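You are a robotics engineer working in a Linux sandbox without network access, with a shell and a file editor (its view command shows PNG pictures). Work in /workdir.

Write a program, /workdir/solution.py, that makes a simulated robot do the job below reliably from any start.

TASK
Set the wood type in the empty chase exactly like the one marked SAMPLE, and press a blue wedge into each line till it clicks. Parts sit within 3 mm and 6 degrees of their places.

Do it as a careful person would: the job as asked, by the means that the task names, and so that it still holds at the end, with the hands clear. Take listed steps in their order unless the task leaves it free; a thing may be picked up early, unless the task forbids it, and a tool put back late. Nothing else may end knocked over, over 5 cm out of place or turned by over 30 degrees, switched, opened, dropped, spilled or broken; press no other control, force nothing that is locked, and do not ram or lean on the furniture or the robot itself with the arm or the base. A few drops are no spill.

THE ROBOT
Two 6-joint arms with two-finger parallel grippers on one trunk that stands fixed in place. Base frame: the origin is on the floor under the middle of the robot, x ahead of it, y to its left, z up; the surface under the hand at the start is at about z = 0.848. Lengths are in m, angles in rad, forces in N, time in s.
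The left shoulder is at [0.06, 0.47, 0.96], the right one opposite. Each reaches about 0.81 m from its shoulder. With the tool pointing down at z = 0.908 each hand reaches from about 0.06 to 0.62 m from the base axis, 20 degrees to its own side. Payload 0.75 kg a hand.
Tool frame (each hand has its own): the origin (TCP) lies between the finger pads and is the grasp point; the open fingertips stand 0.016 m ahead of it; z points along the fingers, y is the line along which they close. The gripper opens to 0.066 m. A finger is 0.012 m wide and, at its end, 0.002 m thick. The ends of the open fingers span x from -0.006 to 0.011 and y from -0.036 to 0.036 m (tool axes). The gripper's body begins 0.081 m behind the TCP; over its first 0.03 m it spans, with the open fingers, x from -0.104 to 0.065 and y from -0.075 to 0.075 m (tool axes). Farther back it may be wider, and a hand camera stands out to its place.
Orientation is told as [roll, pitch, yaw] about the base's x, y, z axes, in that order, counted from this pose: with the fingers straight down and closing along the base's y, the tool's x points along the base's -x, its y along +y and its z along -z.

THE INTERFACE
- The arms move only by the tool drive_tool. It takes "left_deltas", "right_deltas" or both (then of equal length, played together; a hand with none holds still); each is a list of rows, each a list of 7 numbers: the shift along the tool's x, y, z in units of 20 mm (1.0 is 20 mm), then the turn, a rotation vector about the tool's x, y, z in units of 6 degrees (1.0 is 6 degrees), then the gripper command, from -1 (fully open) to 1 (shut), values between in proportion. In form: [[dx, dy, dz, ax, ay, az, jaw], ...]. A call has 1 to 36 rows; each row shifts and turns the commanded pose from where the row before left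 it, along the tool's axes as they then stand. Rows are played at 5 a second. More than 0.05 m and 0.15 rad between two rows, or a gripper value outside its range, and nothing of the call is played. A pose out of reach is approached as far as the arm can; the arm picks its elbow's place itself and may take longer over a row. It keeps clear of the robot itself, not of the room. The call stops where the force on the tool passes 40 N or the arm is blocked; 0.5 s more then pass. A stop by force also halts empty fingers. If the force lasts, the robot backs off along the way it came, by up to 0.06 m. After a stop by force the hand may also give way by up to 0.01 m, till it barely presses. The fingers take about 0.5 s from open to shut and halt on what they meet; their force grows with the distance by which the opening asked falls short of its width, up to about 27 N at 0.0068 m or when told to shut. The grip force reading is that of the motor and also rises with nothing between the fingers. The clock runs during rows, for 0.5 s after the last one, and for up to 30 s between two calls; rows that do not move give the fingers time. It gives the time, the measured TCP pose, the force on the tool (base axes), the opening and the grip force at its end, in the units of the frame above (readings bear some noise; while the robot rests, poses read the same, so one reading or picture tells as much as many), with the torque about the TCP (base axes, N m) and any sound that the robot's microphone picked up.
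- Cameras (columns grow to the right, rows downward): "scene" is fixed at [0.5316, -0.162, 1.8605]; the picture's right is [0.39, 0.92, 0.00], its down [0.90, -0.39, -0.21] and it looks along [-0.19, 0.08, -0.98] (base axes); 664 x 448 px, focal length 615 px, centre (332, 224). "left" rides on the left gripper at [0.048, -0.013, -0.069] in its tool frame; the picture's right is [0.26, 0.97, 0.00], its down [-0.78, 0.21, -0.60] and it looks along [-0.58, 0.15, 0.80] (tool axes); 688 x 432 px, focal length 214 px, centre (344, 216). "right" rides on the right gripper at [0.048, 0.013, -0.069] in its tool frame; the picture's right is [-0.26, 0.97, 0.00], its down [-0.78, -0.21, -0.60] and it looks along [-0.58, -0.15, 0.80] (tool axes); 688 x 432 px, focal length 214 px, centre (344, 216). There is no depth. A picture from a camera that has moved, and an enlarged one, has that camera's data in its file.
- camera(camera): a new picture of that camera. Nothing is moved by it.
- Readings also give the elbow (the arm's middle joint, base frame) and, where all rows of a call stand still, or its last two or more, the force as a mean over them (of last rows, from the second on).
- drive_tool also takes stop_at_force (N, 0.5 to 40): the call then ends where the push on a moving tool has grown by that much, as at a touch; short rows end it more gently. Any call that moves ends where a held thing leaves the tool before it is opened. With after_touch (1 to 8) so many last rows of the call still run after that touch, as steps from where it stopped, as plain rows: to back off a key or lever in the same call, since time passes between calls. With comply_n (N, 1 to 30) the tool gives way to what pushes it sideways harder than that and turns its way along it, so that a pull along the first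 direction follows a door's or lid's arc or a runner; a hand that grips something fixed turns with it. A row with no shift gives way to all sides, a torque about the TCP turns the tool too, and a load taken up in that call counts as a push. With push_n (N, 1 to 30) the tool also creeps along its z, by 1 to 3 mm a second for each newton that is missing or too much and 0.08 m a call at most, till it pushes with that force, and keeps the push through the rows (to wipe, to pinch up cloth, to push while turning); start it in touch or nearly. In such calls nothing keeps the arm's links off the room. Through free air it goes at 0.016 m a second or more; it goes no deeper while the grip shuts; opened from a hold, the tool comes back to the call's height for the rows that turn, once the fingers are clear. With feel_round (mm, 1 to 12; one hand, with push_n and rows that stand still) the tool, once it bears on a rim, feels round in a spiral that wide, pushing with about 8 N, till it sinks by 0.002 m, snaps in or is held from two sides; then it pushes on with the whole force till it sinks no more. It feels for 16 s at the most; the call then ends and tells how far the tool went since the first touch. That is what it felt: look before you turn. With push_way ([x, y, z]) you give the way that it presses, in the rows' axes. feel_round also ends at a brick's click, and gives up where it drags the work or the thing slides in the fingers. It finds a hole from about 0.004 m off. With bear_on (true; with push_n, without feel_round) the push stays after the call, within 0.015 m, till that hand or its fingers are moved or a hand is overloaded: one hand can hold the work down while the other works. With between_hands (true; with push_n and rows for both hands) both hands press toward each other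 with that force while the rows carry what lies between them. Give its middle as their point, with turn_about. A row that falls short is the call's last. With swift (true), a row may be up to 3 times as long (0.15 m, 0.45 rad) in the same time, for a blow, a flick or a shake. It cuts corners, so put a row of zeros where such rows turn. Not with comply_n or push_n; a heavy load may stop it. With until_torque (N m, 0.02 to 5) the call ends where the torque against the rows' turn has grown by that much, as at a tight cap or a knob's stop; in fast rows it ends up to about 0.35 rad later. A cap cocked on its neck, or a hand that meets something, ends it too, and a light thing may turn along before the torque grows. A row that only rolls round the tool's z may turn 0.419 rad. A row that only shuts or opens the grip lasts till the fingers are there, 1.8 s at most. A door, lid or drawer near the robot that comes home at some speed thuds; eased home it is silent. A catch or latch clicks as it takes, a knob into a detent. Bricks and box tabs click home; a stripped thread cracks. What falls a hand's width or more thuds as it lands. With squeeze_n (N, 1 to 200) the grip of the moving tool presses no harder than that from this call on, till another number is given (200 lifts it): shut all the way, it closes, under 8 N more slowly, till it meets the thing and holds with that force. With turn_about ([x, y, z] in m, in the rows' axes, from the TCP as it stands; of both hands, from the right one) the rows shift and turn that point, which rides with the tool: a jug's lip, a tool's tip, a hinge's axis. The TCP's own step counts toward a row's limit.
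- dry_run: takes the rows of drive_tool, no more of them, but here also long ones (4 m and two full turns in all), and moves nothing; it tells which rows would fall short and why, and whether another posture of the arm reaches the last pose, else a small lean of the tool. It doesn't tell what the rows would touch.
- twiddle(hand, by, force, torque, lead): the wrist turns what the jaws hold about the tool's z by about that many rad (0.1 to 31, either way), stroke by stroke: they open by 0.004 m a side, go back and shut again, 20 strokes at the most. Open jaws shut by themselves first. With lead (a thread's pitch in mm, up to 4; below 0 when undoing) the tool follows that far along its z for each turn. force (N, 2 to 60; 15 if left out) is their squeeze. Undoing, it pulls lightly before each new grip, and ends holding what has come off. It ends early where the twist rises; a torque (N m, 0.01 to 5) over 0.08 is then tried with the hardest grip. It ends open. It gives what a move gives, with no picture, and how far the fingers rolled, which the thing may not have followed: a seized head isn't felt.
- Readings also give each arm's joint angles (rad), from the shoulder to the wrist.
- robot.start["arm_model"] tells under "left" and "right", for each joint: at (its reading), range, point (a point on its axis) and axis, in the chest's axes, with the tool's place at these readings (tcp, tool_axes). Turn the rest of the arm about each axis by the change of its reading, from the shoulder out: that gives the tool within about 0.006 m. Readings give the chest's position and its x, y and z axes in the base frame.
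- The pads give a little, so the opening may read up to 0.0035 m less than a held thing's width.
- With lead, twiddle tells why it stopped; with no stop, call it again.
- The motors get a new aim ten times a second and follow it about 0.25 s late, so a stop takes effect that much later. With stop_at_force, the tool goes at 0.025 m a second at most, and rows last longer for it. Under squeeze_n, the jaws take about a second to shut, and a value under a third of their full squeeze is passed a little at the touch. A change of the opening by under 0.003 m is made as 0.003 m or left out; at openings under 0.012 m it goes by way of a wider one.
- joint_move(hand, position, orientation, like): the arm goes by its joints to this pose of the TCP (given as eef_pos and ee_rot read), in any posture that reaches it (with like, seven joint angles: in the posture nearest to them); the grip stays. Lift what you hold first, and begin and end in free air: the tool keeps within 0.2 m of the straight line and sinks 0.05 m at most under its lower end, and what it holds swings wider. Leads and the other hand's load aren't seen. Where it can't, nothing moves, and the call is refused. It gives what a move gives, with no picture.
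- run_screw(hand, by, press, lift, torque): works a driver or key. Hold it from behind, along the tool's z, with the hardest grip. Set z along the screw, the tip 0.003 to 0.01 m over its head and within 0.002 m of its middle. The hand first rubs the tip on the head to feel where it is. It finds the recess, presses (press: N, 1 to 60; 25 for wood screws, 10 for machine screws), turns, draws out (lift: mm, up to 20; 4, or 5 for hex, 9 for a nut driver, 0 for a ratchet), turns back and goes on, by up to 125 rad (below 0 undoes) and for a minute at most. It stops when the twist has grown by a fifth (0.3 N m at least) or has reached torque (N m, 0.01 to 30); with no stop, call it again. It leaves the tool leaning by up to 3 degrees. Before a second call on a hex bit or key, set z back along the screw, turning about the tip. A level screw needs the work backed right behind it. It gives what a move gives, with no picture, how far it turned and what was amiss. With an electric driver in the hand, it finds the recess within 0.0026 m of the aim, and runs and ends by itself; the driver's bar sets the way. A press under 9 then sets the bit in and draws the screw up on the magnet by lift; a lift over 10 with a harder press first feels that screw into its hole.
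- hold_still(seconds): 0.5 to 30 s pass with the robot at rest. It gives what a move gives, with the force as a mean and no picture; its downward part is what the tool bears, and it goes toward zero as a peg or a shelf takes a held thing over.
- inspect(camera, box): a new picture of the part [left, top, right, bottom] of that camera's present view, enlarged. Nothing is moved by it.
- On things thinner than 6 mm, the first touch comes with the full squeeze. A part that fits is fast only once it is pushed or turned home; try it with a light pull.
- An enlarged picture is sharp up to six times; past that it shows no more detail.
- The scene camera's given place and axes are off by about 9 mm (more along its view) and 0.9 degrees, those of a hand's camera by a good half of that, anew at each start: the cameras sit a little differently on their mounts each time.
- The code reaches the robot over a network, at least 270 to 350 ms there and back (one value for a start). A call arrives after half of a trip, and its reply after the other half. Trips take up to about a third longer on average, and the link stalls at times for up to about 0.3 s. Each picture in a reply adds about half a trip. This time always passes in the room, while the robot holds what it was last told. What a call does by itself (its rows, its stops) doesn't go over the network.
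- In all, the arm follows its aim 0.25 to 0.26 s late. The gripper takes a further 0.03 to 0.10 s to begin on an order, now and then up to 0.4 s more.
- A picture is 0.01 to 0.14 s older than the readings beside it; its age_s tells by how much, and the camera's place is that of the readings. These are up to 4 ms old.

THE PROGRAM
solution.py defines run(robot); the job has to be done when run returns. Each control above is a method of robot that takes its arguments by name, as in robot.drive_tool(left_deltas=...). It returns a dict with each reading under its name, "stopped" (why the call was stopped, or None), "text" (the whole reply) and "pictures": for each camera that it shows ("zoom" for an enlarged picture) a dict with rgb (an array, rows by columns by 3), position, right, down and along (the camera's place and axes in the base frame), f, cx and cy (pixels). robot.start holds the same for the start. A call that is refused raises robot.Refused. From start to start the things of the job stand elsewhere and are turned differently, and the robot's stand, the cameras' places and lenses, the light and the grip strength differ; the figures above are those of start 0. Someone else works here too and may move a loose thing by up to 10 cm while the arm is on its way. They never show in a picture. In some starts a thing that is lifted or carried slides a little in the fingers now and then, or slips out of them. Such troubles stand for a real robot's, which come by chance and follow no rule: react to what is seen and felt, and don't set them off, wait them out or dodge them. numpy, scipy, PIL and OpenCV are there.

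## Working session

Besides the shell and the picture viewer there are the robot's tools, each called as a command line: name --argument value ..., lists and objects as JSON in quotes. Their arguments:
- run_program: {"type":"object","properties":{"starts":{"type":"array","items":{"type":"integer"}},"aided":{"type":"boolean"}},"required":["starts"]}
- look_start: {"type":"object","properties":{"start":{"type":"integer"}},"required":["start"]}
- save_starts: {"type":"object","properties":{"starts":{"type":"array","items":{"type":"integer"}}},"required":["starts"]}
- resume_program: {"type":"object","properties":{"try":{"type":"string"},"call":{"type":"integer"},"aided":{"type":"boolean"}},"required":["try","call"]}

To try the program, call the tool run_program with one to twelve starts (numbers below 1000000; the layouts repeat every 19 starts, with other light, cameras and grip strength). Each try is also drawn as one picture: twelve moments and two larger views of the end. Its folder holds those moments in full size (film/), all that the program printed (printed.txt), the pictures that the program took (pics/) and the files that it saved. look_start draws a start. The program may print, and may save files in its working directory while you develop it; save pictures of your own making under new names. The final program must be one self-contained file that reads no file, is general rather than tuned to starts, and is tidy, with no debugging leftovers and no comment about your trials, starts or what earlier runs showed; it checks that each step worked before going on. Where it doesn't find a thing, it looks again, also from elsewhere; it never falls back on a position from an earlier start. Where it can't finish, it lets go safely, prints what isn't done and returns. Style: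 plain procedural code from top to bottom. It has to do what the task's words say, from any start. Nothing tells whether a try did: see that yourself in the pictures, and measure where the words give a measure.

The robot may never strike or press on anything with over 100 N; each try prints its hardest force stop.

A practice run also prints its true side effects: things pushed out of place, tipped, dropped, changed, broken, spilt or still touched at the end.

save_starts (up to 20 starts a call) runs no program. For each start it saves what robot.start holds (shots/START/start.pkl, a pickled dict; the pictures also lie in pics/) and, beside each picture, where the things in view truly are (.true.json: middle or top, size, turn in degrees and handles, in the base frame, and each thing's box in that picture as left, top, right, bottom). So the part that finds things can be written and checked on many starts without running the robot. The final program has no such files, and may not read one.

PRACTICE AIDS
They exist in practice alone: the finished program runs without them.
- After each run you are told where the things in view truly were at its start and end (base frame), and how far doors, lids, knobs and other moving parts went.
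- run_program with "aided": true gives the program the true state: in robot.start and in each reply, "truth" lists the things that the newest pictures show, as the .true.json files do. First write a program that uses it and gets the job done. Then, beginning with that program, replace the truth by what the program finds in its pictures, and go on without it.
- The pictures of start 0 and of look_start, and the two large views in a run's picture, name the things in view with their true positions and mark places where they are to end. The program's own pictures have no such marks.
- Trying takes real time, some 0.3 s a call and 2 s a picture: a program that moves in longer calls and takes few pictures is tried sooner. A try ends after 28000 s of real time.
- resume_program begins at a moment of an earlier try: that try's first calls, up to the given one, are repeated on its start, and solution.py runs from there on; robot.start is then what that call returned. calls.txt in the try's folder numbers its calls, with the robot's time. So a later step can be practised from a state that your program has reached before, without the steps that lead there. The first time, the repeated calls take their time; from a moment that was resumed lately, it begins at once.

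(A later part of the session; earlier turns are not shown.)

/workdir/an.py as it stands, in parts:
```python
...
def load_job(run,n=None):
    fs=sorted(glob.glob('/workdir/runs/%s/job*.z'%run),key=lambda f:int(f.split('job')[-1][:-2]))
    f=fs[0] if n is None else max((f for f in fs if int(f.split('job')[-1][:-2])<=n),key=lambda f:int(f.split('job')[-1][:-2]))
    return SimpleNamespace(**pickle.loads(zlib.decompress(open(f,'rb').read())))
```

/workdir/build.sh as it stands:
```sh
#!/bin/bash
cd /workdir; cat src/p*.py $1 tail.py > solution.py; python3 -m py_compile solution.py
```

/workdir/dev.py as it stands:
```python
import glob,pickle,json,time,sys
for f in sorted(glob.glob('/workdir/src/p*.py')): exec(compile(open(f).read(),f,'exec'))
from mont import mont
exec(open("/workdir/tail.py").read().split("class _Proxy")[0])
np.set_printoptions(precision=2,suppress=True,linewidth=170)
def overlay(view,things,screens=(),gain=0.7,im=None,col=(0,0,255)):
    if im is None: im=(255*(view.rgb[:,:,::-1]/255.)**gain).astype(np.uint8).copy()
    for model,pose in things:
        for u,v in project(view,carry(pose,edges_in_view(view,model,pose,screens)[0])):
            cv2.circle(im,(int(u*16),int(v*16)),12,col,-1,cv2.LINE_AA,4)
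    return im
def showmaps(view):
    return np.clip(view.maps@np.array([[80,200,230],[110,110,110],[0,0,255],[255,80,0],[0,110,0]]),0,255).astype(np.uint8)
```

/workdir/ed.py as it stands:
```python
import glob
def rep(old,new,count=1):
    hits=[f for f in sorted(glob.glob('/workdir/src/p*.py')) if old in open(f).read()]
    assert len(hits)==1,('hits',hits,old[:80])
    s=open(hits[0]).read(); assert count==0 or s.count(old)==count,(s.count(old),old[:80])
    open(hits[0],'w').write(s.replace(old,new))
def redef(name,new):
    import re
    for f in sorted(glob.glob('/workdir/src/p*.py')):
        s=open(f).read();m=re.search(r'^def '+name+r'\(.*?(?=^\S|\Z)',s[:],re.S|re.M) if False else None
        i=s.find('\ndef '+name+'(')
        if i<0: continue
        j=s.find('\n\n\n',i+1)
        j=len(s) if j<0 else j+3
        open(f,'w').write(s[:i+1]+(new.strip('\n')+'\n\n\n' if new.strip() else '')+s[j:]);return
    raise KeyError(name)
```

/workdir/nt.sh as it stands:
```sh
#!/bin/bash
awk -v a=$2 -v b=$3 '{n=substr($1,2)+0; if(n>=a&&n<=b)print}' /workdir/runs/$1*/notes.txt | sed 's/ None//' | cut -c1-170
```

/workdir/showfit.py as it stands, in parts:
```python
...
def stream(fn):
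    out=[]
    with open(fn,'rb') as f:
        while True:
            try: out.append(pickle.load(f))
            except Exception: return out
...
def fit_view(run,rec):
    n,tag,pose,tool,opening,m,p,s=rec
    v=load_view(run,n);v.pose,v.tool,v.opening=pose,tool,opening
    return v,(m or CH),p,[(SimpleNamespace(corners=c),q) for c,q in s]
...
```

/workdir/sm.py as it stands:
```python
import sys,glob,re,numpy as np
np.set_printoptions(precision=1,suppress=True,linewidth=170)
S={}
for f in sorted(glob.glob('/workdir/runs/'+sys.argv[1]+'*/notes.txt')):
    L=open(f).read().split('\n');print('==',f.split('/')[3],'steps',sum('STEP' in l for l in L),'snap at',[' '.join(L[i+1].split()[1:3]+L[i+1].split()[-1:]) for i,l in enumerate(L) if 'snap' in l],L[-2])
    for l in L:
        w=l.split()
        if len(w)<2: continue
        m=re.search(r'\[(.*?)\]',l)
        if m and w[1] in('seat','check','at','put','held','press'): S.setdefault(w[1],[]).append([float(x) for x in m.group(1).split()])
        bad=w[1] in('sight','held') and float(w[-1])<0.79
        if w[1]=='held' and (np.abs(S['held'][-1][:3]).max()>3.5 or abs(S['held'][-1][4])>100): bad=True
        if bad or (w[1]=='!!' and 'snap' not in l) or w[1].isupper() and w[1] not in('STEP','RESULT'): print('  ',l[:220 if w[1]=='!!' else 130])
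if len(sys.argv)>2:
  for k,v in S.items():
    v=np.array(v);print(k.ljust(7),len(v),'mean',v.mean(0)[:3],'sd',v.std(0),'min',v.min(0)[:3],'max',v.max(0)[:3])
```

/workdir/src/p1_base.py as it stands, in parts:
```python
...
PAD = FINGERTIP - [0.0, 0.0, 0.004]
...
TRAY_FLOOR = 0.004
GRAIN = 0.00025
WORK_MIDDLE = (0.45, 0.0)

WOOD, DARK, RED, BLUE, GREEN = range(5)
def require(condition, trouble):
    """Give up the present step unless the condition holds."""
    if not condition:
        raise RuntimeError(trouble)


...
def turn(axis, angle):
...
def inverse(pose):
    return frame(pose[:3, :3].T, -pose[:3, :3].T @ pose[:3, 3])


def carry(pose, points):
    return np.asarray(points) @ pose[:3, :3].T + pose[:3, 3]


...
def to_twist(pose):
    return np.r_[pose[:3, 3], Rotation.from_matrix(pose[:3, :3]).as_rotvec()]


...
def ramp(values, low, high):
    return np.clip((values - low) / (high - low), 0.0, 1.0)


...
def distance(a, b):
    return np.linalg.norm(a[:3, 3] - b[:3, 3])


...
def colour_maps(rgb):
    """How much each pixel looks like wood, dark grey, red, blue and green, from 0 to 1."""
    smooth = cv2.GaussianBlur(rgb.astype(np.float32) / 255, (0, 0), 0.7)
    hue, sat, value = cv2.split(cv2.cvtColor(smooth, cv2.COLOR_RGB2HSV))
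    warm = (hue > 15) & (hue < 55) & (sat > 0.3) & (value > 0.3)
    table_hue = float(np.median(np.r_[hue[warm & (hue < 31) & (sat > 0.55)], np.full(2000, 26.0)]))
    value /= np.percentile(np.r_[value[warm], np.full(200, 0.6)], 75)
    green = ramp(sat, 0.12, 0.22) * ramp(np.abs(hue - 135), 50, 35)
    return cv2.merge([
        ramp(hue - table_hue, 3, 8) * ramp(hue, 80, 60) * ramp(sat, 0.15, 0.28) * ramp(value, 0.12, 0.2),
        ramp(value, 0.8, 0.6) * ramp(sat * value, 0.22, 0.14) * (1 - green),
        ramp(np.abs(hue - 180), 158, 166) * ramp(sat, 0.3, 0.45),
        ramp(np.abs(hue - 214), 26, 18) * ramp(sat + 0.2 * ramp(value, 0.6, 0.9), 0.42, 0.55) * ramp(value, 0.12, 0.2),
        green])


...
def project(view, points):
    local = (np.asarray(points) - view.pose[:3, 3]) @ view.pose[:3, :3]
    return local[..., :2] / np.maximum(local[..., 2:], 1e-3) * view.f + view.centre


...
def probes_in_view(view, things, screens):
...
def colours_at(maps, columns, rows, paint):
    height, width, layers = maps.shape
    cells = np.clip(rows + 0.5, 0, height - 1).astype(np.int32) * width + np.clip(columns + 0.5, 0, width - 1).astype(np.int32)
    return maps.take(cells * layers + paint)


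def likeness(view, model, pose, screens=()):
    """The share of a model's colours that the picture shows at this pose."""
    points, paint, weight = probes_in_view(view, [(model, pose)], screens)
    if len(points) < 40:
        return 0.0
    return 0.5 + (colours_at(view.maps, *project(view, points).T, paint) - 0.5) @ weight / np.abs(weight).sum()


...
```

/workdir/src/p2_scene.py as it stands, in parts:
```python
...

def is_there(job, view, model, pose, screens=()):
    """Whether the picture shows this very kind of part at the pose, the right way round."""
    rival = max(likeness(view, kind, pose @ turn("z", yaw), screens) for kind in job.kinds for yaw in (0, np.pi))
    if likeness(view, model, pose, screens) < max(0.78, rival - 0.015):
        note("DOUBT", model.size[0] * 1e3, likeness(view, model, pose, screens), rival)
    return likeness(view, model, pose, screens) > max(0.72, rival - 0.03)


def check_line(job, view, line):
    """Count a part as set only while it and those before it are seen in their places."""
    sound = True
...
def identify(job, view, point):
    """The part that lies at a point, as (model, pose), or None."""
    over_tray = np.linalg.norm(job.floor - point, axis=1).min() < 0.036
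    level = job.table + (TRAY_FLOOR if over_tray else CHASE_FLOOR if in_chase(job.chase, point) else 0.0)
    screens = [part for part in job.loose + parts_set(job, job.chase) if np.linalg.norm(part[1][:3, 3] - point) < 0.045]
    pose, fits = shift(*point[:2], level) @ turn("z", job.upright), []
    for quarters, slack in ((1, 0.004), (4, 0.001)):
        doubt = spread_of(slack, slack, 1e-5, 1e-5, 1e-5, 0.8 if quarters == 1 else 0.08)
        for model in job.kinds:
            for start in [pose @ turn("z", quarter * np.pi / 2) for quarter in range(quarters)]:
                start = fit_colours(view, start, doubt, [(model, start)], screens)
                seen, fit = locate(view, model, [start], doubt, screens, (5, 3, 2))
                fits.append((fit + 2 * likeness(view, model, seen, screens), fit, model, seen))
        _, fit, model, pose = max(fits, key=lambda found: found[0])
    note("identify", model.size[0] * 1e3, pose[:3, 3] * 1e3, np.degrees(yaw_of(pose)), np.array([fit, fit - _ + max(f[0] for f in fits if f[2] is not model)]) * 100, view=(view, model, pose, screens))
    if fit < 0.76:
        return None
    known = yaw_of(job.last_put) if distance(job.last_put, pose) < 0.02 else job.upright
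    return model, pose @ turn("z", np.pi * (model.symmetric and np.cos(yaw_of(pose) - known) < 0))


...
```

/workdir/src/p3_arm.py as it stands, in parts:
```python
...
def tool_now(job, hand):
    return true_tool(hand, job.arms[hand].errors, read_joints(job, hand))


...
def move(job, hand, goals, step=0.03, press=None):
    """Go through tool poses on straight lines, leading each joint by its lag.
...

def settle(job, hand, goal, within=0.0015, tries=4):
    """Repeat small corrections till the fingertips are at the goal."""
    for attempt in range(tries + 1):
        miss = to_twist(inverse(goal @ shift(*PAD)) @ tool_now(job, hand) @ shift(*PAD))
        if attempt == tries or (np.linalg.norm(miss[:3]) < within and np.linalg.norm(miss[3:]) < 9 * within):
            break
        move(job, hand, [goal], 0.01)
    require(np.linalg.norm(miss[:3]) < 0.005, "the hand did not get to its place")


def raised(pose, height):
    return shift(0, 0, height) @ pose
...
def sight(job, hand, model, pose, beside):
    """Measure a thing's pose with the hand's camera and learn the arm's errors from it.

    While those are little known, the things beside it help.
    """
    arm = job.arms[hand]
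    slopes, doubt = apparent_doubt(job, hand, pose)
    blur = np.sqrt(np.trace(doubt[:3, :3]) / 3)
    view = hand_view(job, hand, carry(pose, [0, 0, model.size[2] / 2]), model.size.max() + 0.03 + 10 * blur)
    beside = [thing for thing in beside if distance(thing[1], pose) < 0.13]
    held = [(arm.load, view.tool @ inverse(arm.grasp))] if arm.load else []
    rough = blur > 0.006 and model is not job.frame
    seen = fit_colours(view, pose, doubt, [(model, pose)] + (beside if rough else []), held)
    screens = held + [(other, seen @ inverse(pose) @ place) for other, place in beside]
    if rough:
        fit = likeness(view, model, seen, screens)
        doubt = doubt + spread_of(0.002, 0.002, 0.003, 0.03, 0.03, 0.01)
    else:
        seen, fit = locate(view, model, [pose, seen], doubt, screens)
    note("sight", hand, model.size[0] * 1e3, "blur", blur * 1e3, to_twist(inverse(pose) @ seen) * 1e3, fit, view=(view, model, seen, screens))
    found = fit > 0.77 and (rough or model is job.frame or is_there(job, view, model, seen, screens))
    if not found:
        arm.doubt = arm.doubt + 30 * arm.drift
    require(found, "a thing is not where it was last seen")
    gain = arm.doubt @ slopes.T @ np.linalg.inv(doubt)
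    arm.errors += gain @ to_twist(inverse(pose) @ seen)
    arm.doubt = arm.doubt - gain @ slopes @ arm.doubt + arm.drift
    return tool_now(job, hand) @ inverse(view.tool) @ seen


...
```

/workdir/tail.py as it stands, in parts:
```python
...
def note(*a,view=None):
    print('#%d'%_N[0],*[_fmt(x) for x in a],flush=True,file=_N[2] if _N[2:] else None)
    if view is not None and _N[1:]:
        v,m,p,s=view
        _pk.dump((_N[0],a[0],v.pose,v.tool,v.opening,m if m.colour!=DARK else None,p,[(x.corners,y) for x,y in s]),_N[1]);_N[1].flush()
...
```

View /workdir/v/f.png

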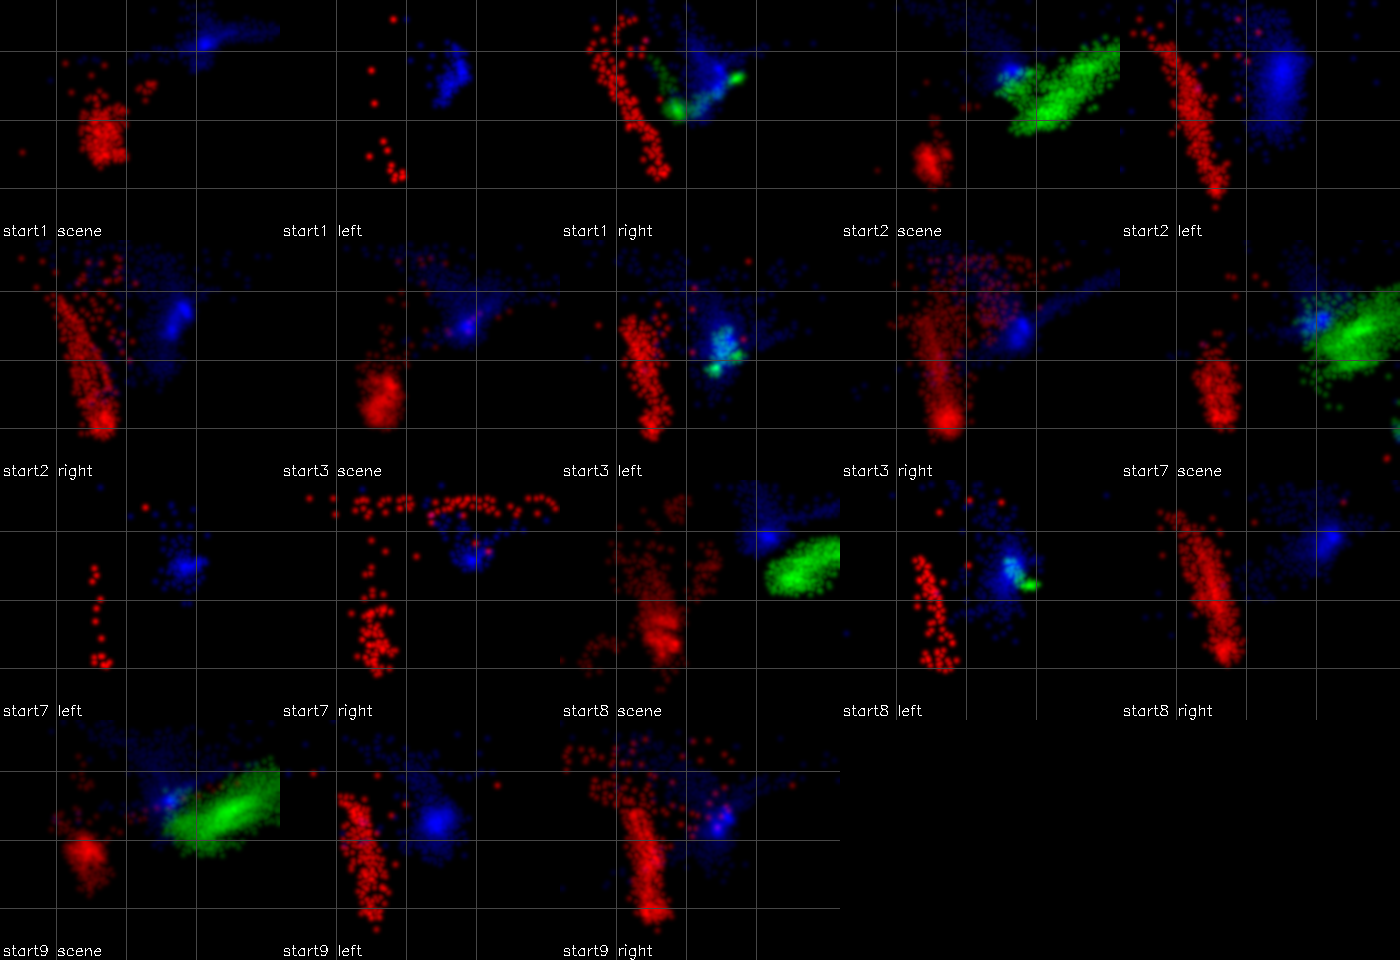

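```bash
cd /workdir && python3 - <<'E'
from ed import *
rep('''    table_hue = float(np.median(np.r_[hue[warm & (hue < 31) & (sat > 0.55)], np.full(2000, 26.0)]))
''','''    tint = hue - 14 * (sat - 0.6)
    table_tint = float(np.median(np.r_[tint[warm & (tint < 31) & (sat > 0.55)], np.full(2000, 25.5)]))
''')
rep("ramp(hue - table_hue, 3, 8)","ramp(tint - table_tint, 2.5, 6.5)")
rep("ramp(np.abs(hue - 180), 158, 166) * ramp(sat, 0.3, 0.45),","ramp(np.abs(hue - 180), 161, 168) * ramp(sat, 0.3, 0.45),")
redef('likeness','''
def likeness(view, model, pose, screens=(), slack=0.0):
    """The share of a model's colours that the picture shows at this pose, or within slack of it."""
    points, paint, weight = probes_in_view(view, [(model, pose)], screens)
    if len(points) < 40:
        return 0.0
    ring = slack * view.f / distance(view.pose, pose) * np.r_[0, np.exp(2j * np.pi * np.arange(6) / 6)][:, None]
    columns, rows = project(view, points).T
    shown = (colours_at(view.maps, columns + ring.real, rows + ring.imag, paint) - 0.5) * weight
    return 0.5 + shown.max(axis=0).sum() / np.abs(weight).sum()
''')
E
cat > t8.py <<'E'
exec(open('/workdir/an.py').read())
for run in sorted(glob.glob('/workdir/runs/013*')):
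    name=run.split('/')[-1];job=load_job(name,100);R={}
    for r in stream(run+'/fits.pkl'):
        if r[5] is None: continue
        v,m,p,s=fit_view(run,r)
        if r[1]=='identify' and np.min(np.linalg.norm(job.floor[:,:2]-p[:2,3],axis=1))>0.03: continue
        m=[k for k in job.kinds if abs(k.size[0]-m.size[0])<1e-9][0]
        row=[r[0]]
        for slack in (0,0.0008,0.0013):
            own=max(likeness(v,m,p@turn('z',y),s,slack) for y in (0,np.pi*m.symmetric))
            riv=max(likeness(v,k,p@turn('z',y),s,slack) for k in job.kinds for y in (0,np.pi) if k is not m or (y and not m.symmetric))
            row+=[own*100,(own-riv)*100]
        R.setdefault(r[1],[]).append(row)
    for k,a in R.items():
        a=np.array(a);print(name,k,len(a),' | '.join('own %s margin %s #%d'%(np.sort(a[:,c])[:3].round(0),np.sort(a[:,c+1])[:3].round(1),a[a[:,c+1].argmin(),0]) for c in (1,3,5)))
E
python3 t8.py
```

```text
013_start1 identify 24 own [87. 89. 91.] margin [5.  5.4 8.4] #61 | own [96. 96. 97.] margin [3.3 5.8 6.4] #61 | own [97. 97. 97.] margin [2.1 4.1 4.4] #61
013_start1 sight 11 own [94. 95. 95.] margin [7.1 8.1 9.3] #86 | own [99. 99. 99.] margin [5.9 6.5 6.8] #88 | own [97. 97. 97.] margin [5.2 5.3 5.6] #88
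013_start1 held 22 own [87. 87. 88.] margin [7.3 8.9 8.9] #97 | own [92. 93. 93.] margin [6.4 6.6 7.1] #72 | own [93. 93. 94.] margin [5.3 5.7 6.7] #72
013_start2 identify 35 own [91. 92. 94.] margin [3.7 5.  5.3] #54 | own [95. 96. 99.] margin [2.5 3.1 3.5] #89 | own [ 96.  97. 100.] margin [0.9 1.4 1.9] #66
013_start2 sight 37 own [93. 93. 94.] margin [6.4 6.7 6.9] #575 | own [98. 98. 98.] margin [3.3 3.3 3.3] #617 | own [99. 99. 99.] margin [1.5 1.7 2.2] #617
013_start2 held 71 own [84. 84. 87.] margin [1.7 3.4 4.9] #582 | own [90. 90. 93.] margin [1.5 2.6 2.7] #582 | own [92. 93. 94.] margin [0.5 0.8 1.2] #624
013_start3 identify 43 own [92. 94. 94.] margin [-7.9  0.1  1.8] #118 | own [92. 97. 98.] margin [-7.9  0.   0. ] #118 | own [92. 97. 98.] margin [-7.9  0.   0. ] #118
013_start3 sight 38 own [93. 93. 93.] margin [6.1 6.7 7. ] #123 | own [97. 97. 98.] margin [1.9 2.  3.8] #75 | own [98. 98. 99.] margin [0.8 1.  2. ] #613
013_start3 held 72 own [85. 87. 88.] margin [4.  4.3 4.9] #598 | own [93. 93. 94.] margin [0.2 0.9 2.9] #598 | own [95. 95. 95.] margin [-0.2  0.8  0.8] #598
013_start7 identify 42 own [75. 75. 76.] margin [2.9 3.1 4.2] #177 | own [80. 80. 80.] margin [1.3 2.6 2.6] #149 | own [81. 81. 81.] margin [0.3 0.9 1. ] #135
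013_start7 sight 4 own [96. 97. 97.] margin [6.3 6.3 7.6] #87 | own [100. 100. 100.] margin [6.  6.5 6.8] #66 | own [100. 100. 100.] margin [4.6 5.7 5.8] #66
013_start7 held 5 own [62. 69. 69.] margin [-2.6 -0.4  0. ] #97 | own [66. 69. 69.] margin [-0.7 -0.6  0.2] #124 | own [68. 70. 71.] margin [-0.   0.1  2.1] #100
013_start8 identify 25 own [92. 92. 93.] margin [-1.2  2.4  7. ] #61 | own [97. 98. 98.] margin [-2.   4.3  4.8] #61 | own [97. 99. 99.] margin [-2.5  1.3  2.9] #61
013_start8 sight 22 own [92. 93. 93.] margin [6.3 8.4 8.5] #126 | own [97. 97. 98.] margin [5.6 5.7 5.7] #788 | own [98. 98. 98.] margin [4.3 4.9 5.1] #325
013_start8 held 36 own [87. 90. 90.] margin [4.6 4.7 4.8] #132 | own [93. 93. 93.] margin [4.3 4.5 5.4] #132 | own [94. 95. 95.] margin [3.6 3.8 4.3] #132
013_start9 identify 37 own [93. 94. 95.] margin [4.  4.4 5.8] #579 | own [96. 98. 98.] margin [2.7 2.7 3. ] #579 | own [98. 99. 99.] margin [1.3 1.5 1.7] #60
013_start9 sight 39 own [48. 94. 94.] margin [3.  3.2 5.5] #401 | own [49. 98. 99.] margin [2.  2.6 3.1] #66 | own [ 49. 100. 100.] margin [1.  1.6 1.7] #66
013_start9 held 72 own [85. 88. 89.] margin [2.6 2.7 3.5] #566 | own [93. 95. 95.] margin [1.8 1.8 1.9] #588 | own [94. 95. 96.] margin [0.9 1.  1.7] #591
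```

```bash
cd /workdir && ./nt.sh 013_start3 100 135; ./nt.sh 013_start3 0 1000 | grep -E "DOUBT" | head; python3 showfit.py 013_start3 118 117
```

```text
#102 at grasp [0.2 0.1 0.5 0.2 1.0 2.3]
#103 shut 25.90 27.48 29.70
#105 held left 27.48 [-1.3 0.7 1.0 -4.2 66.8 0.3] 0.92 0.92
#107 held left 27.48 [-0.1 0.7 0.4 -2.5 -5.6 -1.1] 0.92 0.92
#109 put 3.00 [-0.1 -1.1 -1.3 -2.5 0.9 0.2] (2.90 -5.60 8.70)
#110 put 7.00 [0.1 0.8 -1.4 7.5 0.8 -4.0] (3.00 -6.90 11.60)
#116 chase [425.1 -155.1 830.2] -84.05 0.95
#118 identify 24.38 [602.2 231.1 834.2] -83.48 [61.4 52.2]
#119 identify 27.48 [409.7 42.4 834.2] -97.75 [98.0 75.8]
#119 survey 19 missing 0
#119 STEP right 27.48 [409.7 42.4] [483.3 -211.6] cost 0.06 tilt 20.00 True
#121 sight right 27.48 blur 16.23 [-1.7 -5.3 23.8 -42.7 -15.6 -10.2] 0.96
#123 sight right 27.48 blur 3.69 [2.3 -1.0 -2.0 18.5 9.0 -6.0] 0.97
#128 at grasp [-0.0 -0.9 -0.6 3.8 -1.6 3.8]
#129 shut 29.00 30.00 30.20
#131 held right 27.48 [-1.2 0.0 0.5 -0.4 -7.9 1.7] 0.89 0.89
#133 sight right 179.10 blur 3.91 [0.2 0.5 -0.3 5.2 19.2 -12.3] 0.91
#134 held right 27.48 [-0.4 0.0 -0.0 -1.0 19.7 4.3] 0.92 0.92
#562 DOUBT 13.42 0.96 0.97
#585 DOUBT 25.87 0.75 0.75
#585 DOUBT 32.03 0.77 0.77
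#585 DOUBT 26.47 0.73 0.77
#611 DOUBT 25.87 0.75 0.75
#611 DOUBT 32.03 0.78 0.78
#628 DOUBT 25.87 0.75 0.75
#628 DOUBT 32.03 0.78 0.78
#651 DOUBT 25.87 0.77 0.77
#651 DOUBT 32.03 0.78 0.78
```

View /workdir/v/f.png

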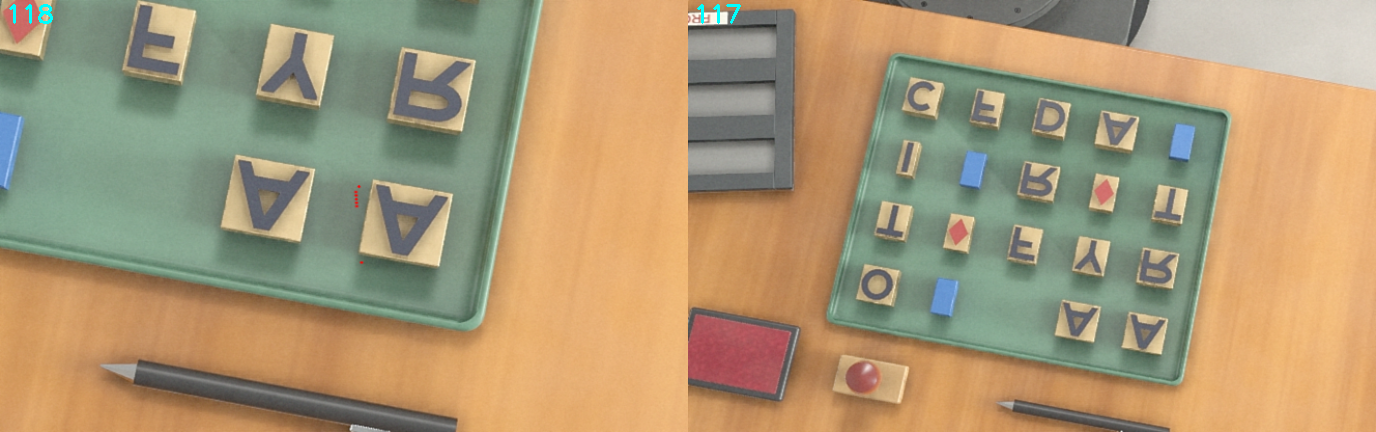

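```bash
cd /workdir && python3 - <<'E'
from ed import *
rep("GRAIN = 0.00025\n","GRAIN = 0.00025\nSLACK = 0.0008\n")
redef('is_there','''
def is_there(job, view, model, pose, screens=()):
    """Whether the picture shows this very kind of part at the pose, the right way round."""
    own = likeness(view, model, pose, screens, SLACK)
    rival = max(likeness(view, kind, pose @ turn("z", yaw), screens, SLACK) for kind in job.kinds for yaw in (0, np.pi)
                if kind is not model or (yaw and not model.symmetric))
    if own < max(0.9, rival):
        note("DOUBT", model.size[0] * 1e3, own, rival)
    return own > max(0.86, rival - 0.02)
''')
rep("fits.append((fit + 2 * likeness(view, model, seen, screens), fit, model, seen))","fits.append((fit + 4 * likeness(view, model, seen, screens, SLACK), fit, model, seen))")
redef('settle','''
def settle(job, hand, goal, within=0.0015, tries=4):
    """Repeat small corrections till the fingertips are at the goal. The height counts for less."""
    for attempt in range(tries + 1):
        tool = tool_now(job, hand)
        miss = np.linalg.norm((carry(tool, PAD) - carry(goal, PAD)) * [1, 1, 0.6])
        if attempt == tries or max(miss, np.linalg.norm(to_twist(inverse(goal) @ tool)[3:]) / 9) < within:
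            break
        move(job, hand, [goal], 0.01)
    require(miss < 0.005, "the hand did not get to its place")
''')
E
./build.sh
```

```text
(no output)
```

run_program --starts '[1,7,8,11,12,13,14,15]'

```text
start 1: the program ran to its end; ended at 1258 s after 653 calls; force stops 0; side effects: none; picture: runs/014_start1/film.png
truly, at the start (base frame, m): empty type chase middle [0.41, -0.261, 0.86], turned 167.0 degrees; letter c block middle [0.491, 0.025, 0.867], turned -88.0 degrees; letter r block middle [0.38, 0.022, 0.867], turned -88.0 degrees; letter a block middle [0.489, 0.133, 0.867], turned -88.0 degrees; letter f block middle [0.436, 0.023, 0.867], turned -88.0 degrees; letter t block middle [0.377, 0.13, 0.867], turned -88.0 degrees; diamond ornament block middle [0.437, -0.031, 0.867], turned -88.0 degrees; letter f block middle [0.325, -0.034, 0.867], turned -88.0 degrees; letter a block middle [0.49, 0.079, 0.867], turned -88.0 degrees; letter i block middle [0.382, -0.086, 0.867], turned -88.0 degrees; letter r block middle [0.433, 0.131, 0.867], turned -88.0 degrees; diamond ornament block middle [0.378, 0.076, 0.867], turned -88.0 degrees; letter t block middle [0.438, -0.085, 0.867], turned -88.0 degrees; letter o block middle [0.494, -0.083, 0.867], turned -88.0 degrees; letter d block middle [0.327, -0.088, 0.867], turned -88.0 degrees; letter a block middle [0.322, 0.074, 0.867], turned -88.0 degrees
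truly, at the end (base frame, m): empty type chase middle [0.411, -0.261, 0.86], turned 167.0 degrees; letter c block middle [0.339, -0.297, 0.868], turned 167.0 degrees; letter r block middle [0.366, -0.304, 0.868], turned 167.0 degrees; letter a block middle [0.44, -0.214, 0.868], turned 167.0 degrees; letter f block middle [0.367, -0.25, 0.868], turned 167.0 degrees; letter t block middle [0.361, -0.195, 0.868], turned 167.0 degrees; diamond ornament block middle [0.346, -0.246, 0.868], turned 167.0 degrees; letter f block middle [0.421, -0.317, 0.868], turned 167.0 degrees; letter a block middle [0.393, -0.257, 0.868], turned 167.0 degrees; letter i block middle [0.415, -0.262, 0.868], turned 167.0 degrees; letter r block middle [0.435, -0.266, 0.868], turned 167.0 degrees; diamond ornament block middle [0.459, -0.272, 0.868], turned 167.0 degrees; letter t block middle [0.444, -0.322, 0.868], turned 167.0 degrees; letter o block middle [0.386, -0.202, 0.868], turned 167.0 degrees; letter d block middle [0.412, -0.208, 0.868], turned 167.0 degrees; letter a block middle [0.395, -0.311, 0.868], turned 167.0 degrees

start 7: the program ran to its end; ended at 1262 s after 745 calls; force stops 0; side effects: none; picture: runs/014_start7/film.png
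truly, at the start (base frame, m): empty type chase middle [0.401, -0.188, 0.867], turned -93.0 degrees; letter c block middle [0.504, 0.115, 0.874], turned -88.0 degrees; letter r block middle [0.393, 0.112, 0.874], turned -88.0 degrees; letter a block middle [0.501, 0.223, 0.874], turned -88.0 degrees; letter f block middle [0.449, 0.113, 0.874], turned -88.0 degrees; letter t block middle [0.389, 0.22, 0.874], turned -88.0 degrees; diamond ornament block middle [0.45, 0.059, 0.874], turned -88.0 degrees; letter f block middle [0.338, 0.056, 0.874], turned -88.0 degrees; letter a block middle [0.503, 0.169, 0.874], turned -88.0 degrees; letter i block middle [0.396, 0.004, 0.874], turned -88.0 degrees; letter r block middle [0.445, 0.221, 0.874], turned -88.0 degrees; diamond ornament block middle [0.391, 0.166, 0.874], turned -88.0 degrees; letter t block middle [0.452, 0.005, 0.874], turned -88.0 degrees; letter o block middle [0.508, 0.007, 0.874], turned -88.0 degrees; letter d block middle [0.34, 0.002, 0.874], turned -88.0 degrees; letter a block middle [0.335, 0.164, 0.874], turned -88.0 degrees
truly, at the end (base frame, m): empty type chase middle [0.403, -0.188, 0.867], turned -93.0 degrees; letter c block middle [0.451, -0.253, 0.875], turned -93.0 degrees; letter r block middle [0.452, -0.225, 0.875], turned -93.0 degrees; letter a block middle [0.352, -0.167, 0.875], turned -93.0 degrees; letter f block middle [0.4, -0.233, 0.875], turned -93.0 degrees; letter t block middle [0.347, -0.248, 0.875], turned -93.0 degrees; diamond ornament block middle [0.405, -0.139, 0.875], turned -93.0 degrees; letter f block middle [0.456, -0.168, 0.875], turned -93.0 degrees; letter a block middle [0.454, -0.195, 0.875], turned -93.0 degrees; letter i block middle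 [0.403, -0.184, 0.875], turned -93.0 degrees; letter r block middle [0.404, -0.163, 0.875], turned -93.0 degrees; diamond ornament block middle [0.399, -0.254, 0.875], turned -93.0 degrees; letter t block middle [0.457, -0.144, 0.875], turned -93.0 degrees; letter o block middle [0.348, -0.222, 0.875], turned -93.0 degrees; letter d block middle [0.35, -0.196, 0.875], turned -93.0 degrees; letter a block middle [0.402, -0.206, 0.875], turned -93.0 degrees

start 8: the program ran to its end; ended at 796 s after 476 calls; force stops 0; side effects: ty today1 is still touched; picture: runs/014_start8/film.png
truly, at the start (base frame, m): empty type chase middle [0.47, -0.186, 0.864], turned -95.0 degrees; letter c block middle [0.51, 0.094, 0.872], turned -83.0 degrees; letter r block middle [0.399, 0.081, 0.872], turned -83.0 degrees; letter a block middle [0.497, 0.201, 0.872], turned -83.0 degrees; letter f block middle [0.455, 0.087, 0.872], turned -83.0 degrees; letter t block middle [0.386, 0.188, 0.872], turned -83.0 degrees; diamond ornament block middle [0.461, 0.034, 0.872], turned -83.0 degrees; letter f block middle [0.35, 0.02, 0.872], turned -83.0 degrees; letter a block middle [0.504, 0.147, 0.872], turned -83.0 degrees; letter i block middle [0.412, -0.027, 0.872], turned -83.0 degrees; letter r block middle [0.442, 0.194, 0.872], turned -83.0 degrees; diamond ornament block middle [0.392, 0.134, 0.872], turned -83.0 degrees; letter t block middle [0.467, -0.02, 0.872], turned -83.0 degrees; letter o block middle [0.523, -0.013, 0.872], turned -83.0 degrees; letter d block middle [0.356, -0.033, 0.872], turned -83.0 degrees; letter a block middle [0.337, 0.127, 0.872], turned -83.0 degrees
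truly, at the end (base frame, m): empty type chase middle [0.47, -0.186, 0.864], turned -95.0 degrees; letter c block middle [0.516, -0.253, 0.873], turned -95.0 degrees; letter r block middle [0.518, -0.225, 0.873], turned -95.0 degrees; letter a block middle [0.497, 0.201, 0.872], turned -83.0 degrees; letter f block middle [0.466, -0.232, 0.873], turned -95.0 degrees; letter t block middle [0.412, -0.246, 0.873], turned -94.0 degrees; diamond ornament block middle [0.474, -0.137, 0.873], turned -94.0 degrees; letter f block middle [0.523, -0.168, 0.873], turned -95.0 degrees; letter a block middle [0.468, -0.205, 0.873], turned -95.0 degrees; letter i block middle [0.47, -0.183, 0.873], turned -95.0 degrees; letter r block middle [0.472, -0.162, 0.873], turned -95.0 degrees; diamond ornament block middle [0.464, -0.253, 0.873], turned -95.0 degrees; letter t block middle [0.525, -0.144, 0.873], turned -95.0 degrees; letter o block middle [0.121, -0.205, 1.029], turned -54.0 degrees; letter d block middle [0.356, -0.034, 0.872], turned -83.0 degrees; letter a block middle [0.521, -0.195, 0.873], turned -95.0 degrees

start 11: the program ran to its end; ended at 2975 s after 1867 calls; force stops 0; side effects: none; picture: runs/014_start11/film.png
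truly, at the start (base frame, m): empty type chase middle [0.478, -0.219, 0.853], turned -80.0 degrees; letter c block middle [0.512, 0.102, 0.861], turned -83.0 degrees; letter r block middle [0.401, 0.089, 0.861], turned -83.0 degrees; letter a block middle [0.499, 0.21, 0.861], turned -83.0 degrees; letter f block middle [0.457, 0.096, 0.861], turned -83.0 degrees; letter t block middle [0.388, 0.196, 0.861], turned -83.0 degrees; diamond ornament block middle [0.463, 0.042, 0.861], turned -83.0 degrees; letter f block middle [0.352, 0.029, 0.861], turned -83.0 degrees; letter a block middle [0.506, 0.156, 0.861], turned -83.0 degrees; letter i block middle [0.414, -0.018, 0.861], turned -83.0 degrees; letter r block middle [0.444, 0.203, 0.861], turned -83.0 degrees; diamond ornament block middle [0.395, 0.143, 0.861], turned -83.0 degrees; letter t block middle [0.47, -0.012, 0.861], turned -83.0 degrees; letter o block middle [0.525, -0.005, 0.861], turned -83.0 degrees; letter d block middle [0.358, -0.025, 0.861], turned -83.0 degrees; letter a block middle [0.339, 0.136, 0.861], turned -83.0 degrees
truly, at the end (base frame, m): empty type chase middle [0.459, -0.226, 0.853], turned -83.0 degrees; letter c block middle [0.518, -0.282, 0.862], turned -83.0 degrees; letter r block middle [0.515, -0.254, 0.862], turned -83.0 degrees; letter a block middle [0.405, -0.215, 0.862], turned -83.0 degrees; letter f block middle [0.465, -0.271, 0.862], turned -83.0 degrees; letter t block middle [0.415, -0.296, 0.862], turned -83.0 degrees; diamond ornament block middle [0.453, -0.178, 0.862], turned -84.0 degrees; letter f block middle [0.508, -0.197, 0.862], turned -83.0 degrees; letter a block middle [0.461, -0.245, 0.862], turned -83.0 degrees; letter i block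 middle [0.458, -0.223, 0.862], turned -83.0 degrees; letter r block middle [0.455, -0.202, 0.862], turned -83.0 degrees; diamond ornament block middle [0.467, -0.292, 0.862], turned -83.0 degrees; letter t block middle [0.505, -0.174, 0.862], turned -83.0 degrees; letter o block middle [0.412, -0.27, 0.862], turned -83.0 degrees; letter d block middle [0.408, -0.244, 0.862], turned -83.0 degrees; letter a block middle [0.511, -0.224, 0.862], turned -83.0 degrees

start 12: the program ran to its end; ended at 1472 s after 826 calls; force stops 0; side effects: none; picture: runs/014_start12/film.png
truly, at the start (base frame, m): empty type chase middle [0.426, -0.096, 0.863], turned -99.0 degrees; letter c block middle [0.536, 0.171, 0.871], turned -94.0 degrees; letter r block middle [0.424, 0.178, 0.871], turned -94.0 degrees; letter a block middle [0.543, 0.279, 0.871], turned -94.0 degrees; letter f block middle [0.48, 0.175, 0.871], turned -94.0 degrees; letter t block middle [0.431, 0.286, 0.871], turned -94.0 degrees; diamond ornament block middle [0.477, 0.121, 0.871], turned -94.0 degrees; letter f block middle [0.365, 0.128, 0.871], turned -94.0 degrees; letter a block middle [0.539, 0.225, 0.871], turned -94.0 degrees; letter i block middle [0.417, 0.07, 0.871], turned -94.0 degrees; letter r block middle [0.487, 0.282, 0.871], turned -94.0 degrees; diamond ornament block middle [0.428, 0.232, 0.871], turned -94.0 degrees; letter t block middle [0.473, 0.067, 0.871], turned -94.0 degrees; letter o block middle [0.529, 0.063, 0.871], turned -94.0 degrees; letter d block middle [0.361, 0.074, 0.871], turned -94.0 degrees; letter a block middle [0.372, 0.236, 0.871], turned -94.0 degrees
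truly, at the end (base frame, m): empty type chase middle [0.425, -0.096, 0.863], turned -100.0 degrees; letter c block middle [0.466, -0.167, 0.872], turned -100.0 degrees; letter r block middle [0.471, -0.139, 0.872], turned -100.0 degrees; letter a block middle [0.377, -0.07, 0.872], turned -99.0 degrees; letter f block middle [0.417, -0.141, 0.872], turned -100.0 degrees; letter t block middle [0.485, -0.06, 0.872], turned -100.0 degrees; diamond ornament block middle [0.433, -0.048, 0.872], turned -100.0 degrees; letter f block middle [0.481, -0.083, 0.872], turned -100.0 degrees; letter a block middle [0.476, -0.109, 0.872], turned -100.0 degrees; letter i block middle [0.426, -0.093, 0.872], turned -100.0 degrees; letter r block middle [0.43, -0.072, 0.872], turned -100.0 degrees; diamond ornament block middle [0.414, -0.162, 0.872], turned -100.0 degrees; letter t block middle [0.363, -0.151, 0.872], turned -100.0 degrees; letter o block middle [0.367, -0.125, 0.872], turned -100.0 degrees; letter d block middle [0.372, -0.098, 0.872], turned -99.0 degrees; letter a block middle [0.422, -0.115, 0.872], turned -100.0 degrees

start 13: the program ran to its end; ended at 1123 s after 662 calls; force stops 0; side effects: none; picture: runs/014_start13/film.png
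truly, at the start (base frame, m): empty type chase middle [0.386, -0.207, 0.866], turned -102.0 degrees; letter c block middle [0.47, 0.066, 0.873], turned -94.0 degrees; letter r block middle [0.358, 0.075, 0.873], turned -94.0 degrees; letter a block middle [0.478, 0.174, 0.873], turned -94.0 degrees; letter f block middle [0.414, 0.07, 0.873], turned -94.0 degrees; letter t block middle [0.366, 0.182, 0.873], turned -94.0 degrees; diamond ornament block middle [0.41, 0.017, 0.873], turned -94.0 degrees; letter f block middle [0.298, 0.025, 0.873], turned -94.0 degrees; letter a block middle [0.474, 0.12, 0.873], turned -94.0 degrees; letter i block middle [0.35, -0.033, 0.873], turned -94.0 degrees; letter r block middle [0.422, 0.178, 0.873], turned -94.0 degrees; diamond ornament block middle [0.362, 0.128, 0.873], turned -94.0 degrees; letter t block middle [0.406, -0.037, 0.873], turned -94.0 degrees; letter o block middle [0.461, -0.042, 0.873], turned -94.0 degrees; letter d block middle [0.294, -0.029, 0.873], turned -94.0 degrees; letter a block middle [0.306, 0.133, 0.873], turned -94.0 degrees
truly, at the end (base frame, m): empty type chase middle [0.386, -0.206, 0.866], turned -102.0 degrees; letter c block middle [0.423, -0.278, 0.874], turned -102.0 degrees; letter r block middle [0.429, -0.251, 0.874], turned -102.0 degrees; letter a block middle [0.338, -0.178, 0.874], turned -102.0 degrees; letter f block middle [0.376, -0.251, 0.874], turned -102.0 degrees; letter t block middle [0.321, -0.258, 0.874], turned -102.0 degrees; diamond ornament block middle [0.371, -0.271, 0.874], turned -102.0 degrees; letter f block middle [0.441, -0.195, 0.874], turned -102.0 degrees; letter a block middle [0.382, -0.224, 0.874], turned -102.0 degrees; letter i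 block middle [0.387, -0.203, 0.874], turned -102.0 degrees; letter r block middle [0.391, -0.182, 0.874], turned -102.0 degrees; diamond ornament block middle [0.396, -0.159, 0.874], turned -102.0 degrees; letter t block middle [0.446, -0.172, 0.874], turned -102.0 degrees; letter o block middle [0.327, -0.232, 0.874], turned -102.0 degrees; letter d block middle [0.333, -0.206, 0.874], turned -102.0 degrees; letter a block middle [0.435, -0.221, 0.874], turned -102.0 degrees

start 14: the program ran to its end; ended at 1205 s after 743 calls; force stops 0; side effects: none; picture: runs/014_start14/film.png
truly, at the start (base frame, m): empty type chase middle [0.428, -0.195, 0.854], turned -95.0 degrees; letter c block middle [0.504, 0.091, 0.861], turned -85.0 degrees; letter r block middle [0.392, 0.081, 0.861], turned -85.0 degrees; letter a block middle [0.494, 0.199, 0.861], turned -85.0 degrees; letter f block middle [0.448, 0.086, 0.861], turned -85.0 degrees; letter t block middle [0.382, 0.188, 0.861], turned -85.0 degrees; diamond ornament block middle [0.453, 0.032, 0.861], turned -85.0 degrees; letter f block middle [0.342, 0.022, 0.861], turned -85.0 degrees; letter a block middle [0.499, 0.145, 0.861], turned -85.0 degrees; letter i block middle [0.402, -0.027, 0.861], turned -85.0 degrees; letter r block middle [0.438, 0.194, 0.861], turned -85.0 degrees; diamond ornament block middle [0.387, 0.135, 0.861], turned -85.0 degrees; letter t block middle [0.458, -0.021, 0.861], turned -85.0 degrees; letter o block middle [0.514, -0.016, 0.861], turned -85.0 degrees; letter d block middle [0.347, -0.032, 0.861], turned -85.0 degrees; letter a block middle [0.332, 0.129, 0.861], turned -85.0 degrees
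truly, at the end (base frame, m): empty type chase middle [0.43, -0.194, 0.854], turned -95.0 degrees; letter c block middle [0.476, -0.261, 0.862], turned -95.0 degrees; letter r block middle [0.479, -0.233, 0.862], turned -95.0 degrees; letter a block middle [0.38, -0.172, 0.862], turned -95.0 degrees; letter f block middle [0.426, -0.24, 0.862], turned -95.0 degrees; letter t block middle [0.373, -0.254, 0.862], turned -95.0 degrees; diamond ornament block middle [0.425, -0.261, 0.862], turned -95.0 degrees; letter f block middle [0.484, -0.176, 0.862], turned -95.0 degrees; letter a block middle [0.429, -0.213, 0.862], turned -95.0 degrees; letter i block middle [0.43, -0.191, 0.862], turned -95.0 degrees; letter r block middle [0.432, -0.17, 0.862], turned -95.0 degrees; diamond ornament block middle [0.434, -0.146, 0.862], turned -95.0 degrees; letter t block middle [0.486, -0.153, 0.862], turned -95.0 degrees; letter o block middle [0.375, -0.228, 0.862], turned -95.0 degrees; letter d block middle [0.377, -0.201, 0.862], turned -95.0 degrees; letter a block middle [0.482, -0.203, 0.862], turned -95.0 degrees

start 15: the program ran to its end; ended at 1418 s after 839 calls; force stops 0; side effects: none; picture: runs/014_start15/film.png
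truly, at the start (base frame, m): empty type chase middle [0.389, -0.164, 0.861], turned -85.0 degrees; letter c block middle [0.503, 0.164, 0.869], turned -87.0 degrees; letter r block middle [0.392, 0.158, 0.869], turned -87.0 degrees; letter a block middle [0.498, 0.271, 0.869], turned -87.0 degrees; letter f block middle [0.447, 0.161, 0.869], turned -87.0 degrees; letter t block middle [0.386, 0.266, 0.869], turned -87.0 degrees; diamond ornament block middle [0.45, 0.107, 0.869], turned -87.0 degrees; letter f block middle [0.338, 0.101, 0.869], turned -87.0 degrees; letter a block middle [0.501, 0.218, 0.869], turned -87.0 degrees; letter i block middle [0.397, 0.05, 0.869], turned -87.0 degrees; letter r block middle [0.442, 0.269, 0.869], turned -87.0 degrees; diamond ornament block middle [0.389, 0.212, 0.869], turned -87.0 degrees; letter t block middle [0.453, 0.053, 0.869], turned -87.0 degrees; letter o block middle [0.509, 0.056, 0.869], turned -87.0 degrees; letter d block middle [0.341, 0.047, 0.869], turned -87.0 degrees; letter a block middle [0.333, 0.209, 0.869], turned -87.0 degrees
truly, at the end (base frame, m): empty type chase middle [0.392, -0.164, 0.861], turned -84.0 degrees; letter c block middle [0.45, -0.22, 0.87], turned -84.0 degrees; letter r block middle [0.447, -0.192, 0.87], turned -84.0 degrees; letter a block middle [0.339, -0.151, 0.87], turned -84.0 degrees; letter f block middle [0.396, -0.209, 0.87], turned -84.0 degrees; letter t block middle [0.347, -0.232, 0.87], turned -84.0 degrees; diamond ornament block middle [0.387, -0.115, 0.87], turned -84.0 degrees; letter f block middle [0.441, -0.136, 0.87], turned -84.0 degrees; letter a block middle [0.394, -0.182, 0.87], turned -84.0 degrees; letter i block middle [0.391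, -0.16, 0.87], turned -84.0 degrees; letter r block middle [0.389, -0.139, 0.87], turned -84.0 degrees; diamond ornament block middle [0.399, -0.23, 0.87], turned -84.0 degrees; letter t block middle [0.439, -0.112, 0.87], turned -84.0 degrees; letter o block middle [0.344, -0.206, 0.87], turned -84.0 degrees; letter d block middle [0.341, -0.18, 0.87], turned -84.0 degrees; letter a block middle [0.444, -0.162, 0.87], turned -84.0 degrees
```

```bash
cd /workdir; python3 sm.py 014 1 | cut -c1-200 | awk '/^==/{c=0} {c++; if(c<=14||/mean/)print}'
```

```text
== 014_start1 steps 23 snap at ['press 10 20.10)', 'press 6 15.10)', 'press 4 9.40)'] #653 cpu 64.26
   #83 DOUBT 23.92 0.90 0.74
   #83 DOUBT 29.21 0.89 0.78
   #198 DOUBT 23.92 0.90 0.74
   #354 DOUBT 26.70 0.90 0.82
   #382 DOUBT 26.70 0.90 0.82
   #503 held right 25.11 [1.2 -0.1 -4.3 0.2 37.5 -1.6] 0.97 0.97
   #513 RETRY
   #625 held right 16.00 [0.9 -0.4 1.4 0.8 102.7 -5.2] 0.99 0.99
   #653 DONE
== 014_start11 steps 50 snap at ['press 4 14.90)', 'press 6 21.40)'] #1867 cpu 339.31
   #106 RETRY
   #114 RETRY
   #123 RETRY
   #124 SETBACK a part did not go into its line
   #154 RETRY
   #162 RETRY
   #170 RETRY
   #171 SETBACK a part did not go into its line
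   #209 UNSOUND [-5.2 1.0 -0.0 -0.0 -0.0 -5.3] 26.97 0.96
   #220 SETBACK the hand did not get to its place
   #224 DOUBT 26.97 0.00 0.00
   #305 UNSOUND [-3.4 0.4 -0.0 -0.0 -0.0 7.1] 30.97 0.96
   #357 UNSOUND [-4.4 0.2 0.0 0.0 -0.0 -11.1] 23.17 0.99
== 014_start12 steps 33 snap at ['press 6 11.20)', 'press 2 13.50)', 'press 2 9.50)'] #826 cpu 79.10
   #414 held right 13.71 [-0.0 -0.3 0.1 -0.2 2.6 0.7] 0.75 0.75
   #623 held right 26.98 [-0.4 -0.0 0.2 -0.1 11.7 0.6] 0.75 0.75
   #690 held left 16.00 [-3.4 0.6 4.1 1.3 87.8 -6.0] 0.99 0.99
   #826 DONE
== 014_start13 steps 25 snap at ['press 8 16.70)', 'press 4 10.30)', 'press 8 19.70)'] #662 cpu 73.07
   #551 SETBACK a wedge did not click
   #662 DONE
== 014_start14 steps 29 snap at ['press 6 16.00)', 'press 8 18.70)', 'press 4 17.30)'] #743 cpu 78.89
   #743 DONE
== 014_start15 steps 35 snap at ['press 6 14.80)', 'press 8 24.80)', 'press 6 15.90)'] #839 cpu 92.50
   #491 sight right 24.25 blur 2.14 [0.0 0.0 0.0 0.0 0.0 0.0] 0.21
   #491 SETBACK a thing is not where it was last seen
   #495 DOUBT 24.25 0.35 0.42
   #810 held right 16.00 [-0.6 -0.4 1.8 0.4 149.5 -2.8] 0.86 1.00
   #839 DONE
== 014_start7 steps 30 snap at ['press 2 9.00)', 'press 4 13.50)', 'press 4 17.10)'] #745 cpu 84.52
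   #133 DOUBT 23.18 0.34 0.41
   #207 held right 24.44 [-2.0 -0.2 3.8 -0.2 51.8 6.8] 0.97 0.97
   #406 DOUBT 13.46 1.00 1.00
   #575 DOUBT 13.46 1.00 1.00
   #745 DONE
== 014_start8 steps 19 snap at [] #476 cpu 57.01
   #332 held right 13.47 [-2.1 -0.2 3.9 1.0 22.4 -4.4] 0.88 0.88
   #408 DOUBT 13.47 0.98 0.99
   #426 DOUBT 13.47 0.98 1.00
   #463 SETBACK a part sits badly in the fingers
   #467 SETBACK there is no place to put a part down
   #469 DOUBT 13.47 0.98 1.00
   #470 SETBACK there is no place to put a part down
   #473 SETBACK there is no place to put a part down
   #475 DOUBT 13.47 0.98 1.00
   #476 SETBACK there is no place to put a part down
at      242 mean [ 0.3  0.1 -0.3] sd [0.8 0.8 1.3 3.2 2.7 2.8] min [-1.7 -1.6 -5.3] max [2.4 3.5 2.7]
held    516 mean [-0.5 -0.4  0.4] sd [ 0.9  0.8  1.1  2.  25.1  3. ] min [-3.4 -2.4 -5.1] max [2.4 0.7 4.1]
put     146 mean [ 0.4  1.  -1.8] sd [0.9 0.8 1.4 3.1 4.3 2.6] min [-1.7 -2.  -7.4] max [2.6 2.8 3.1]
seat    366 mean [ 3.6 -0.1  2. ] sd [4.2 0.9 3.  5.7 6.1 3.3] min [-2.9 -3.6 -3.8] max [10.4  1.7 14.2]
check   2405 mean [0.  0.1 0. ] sd [0.5 0.4 0.  0.  0.  5.6] min [-2.3 -1.2 -0. ] max [ 1.3  1.1 -0. ]
press   92 mean [-0.   0.5  0.5] sd [1.2 1.1 1.9] min [ -5.7  -1.6 -10.1] max [2.  6.8 5.8]
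```

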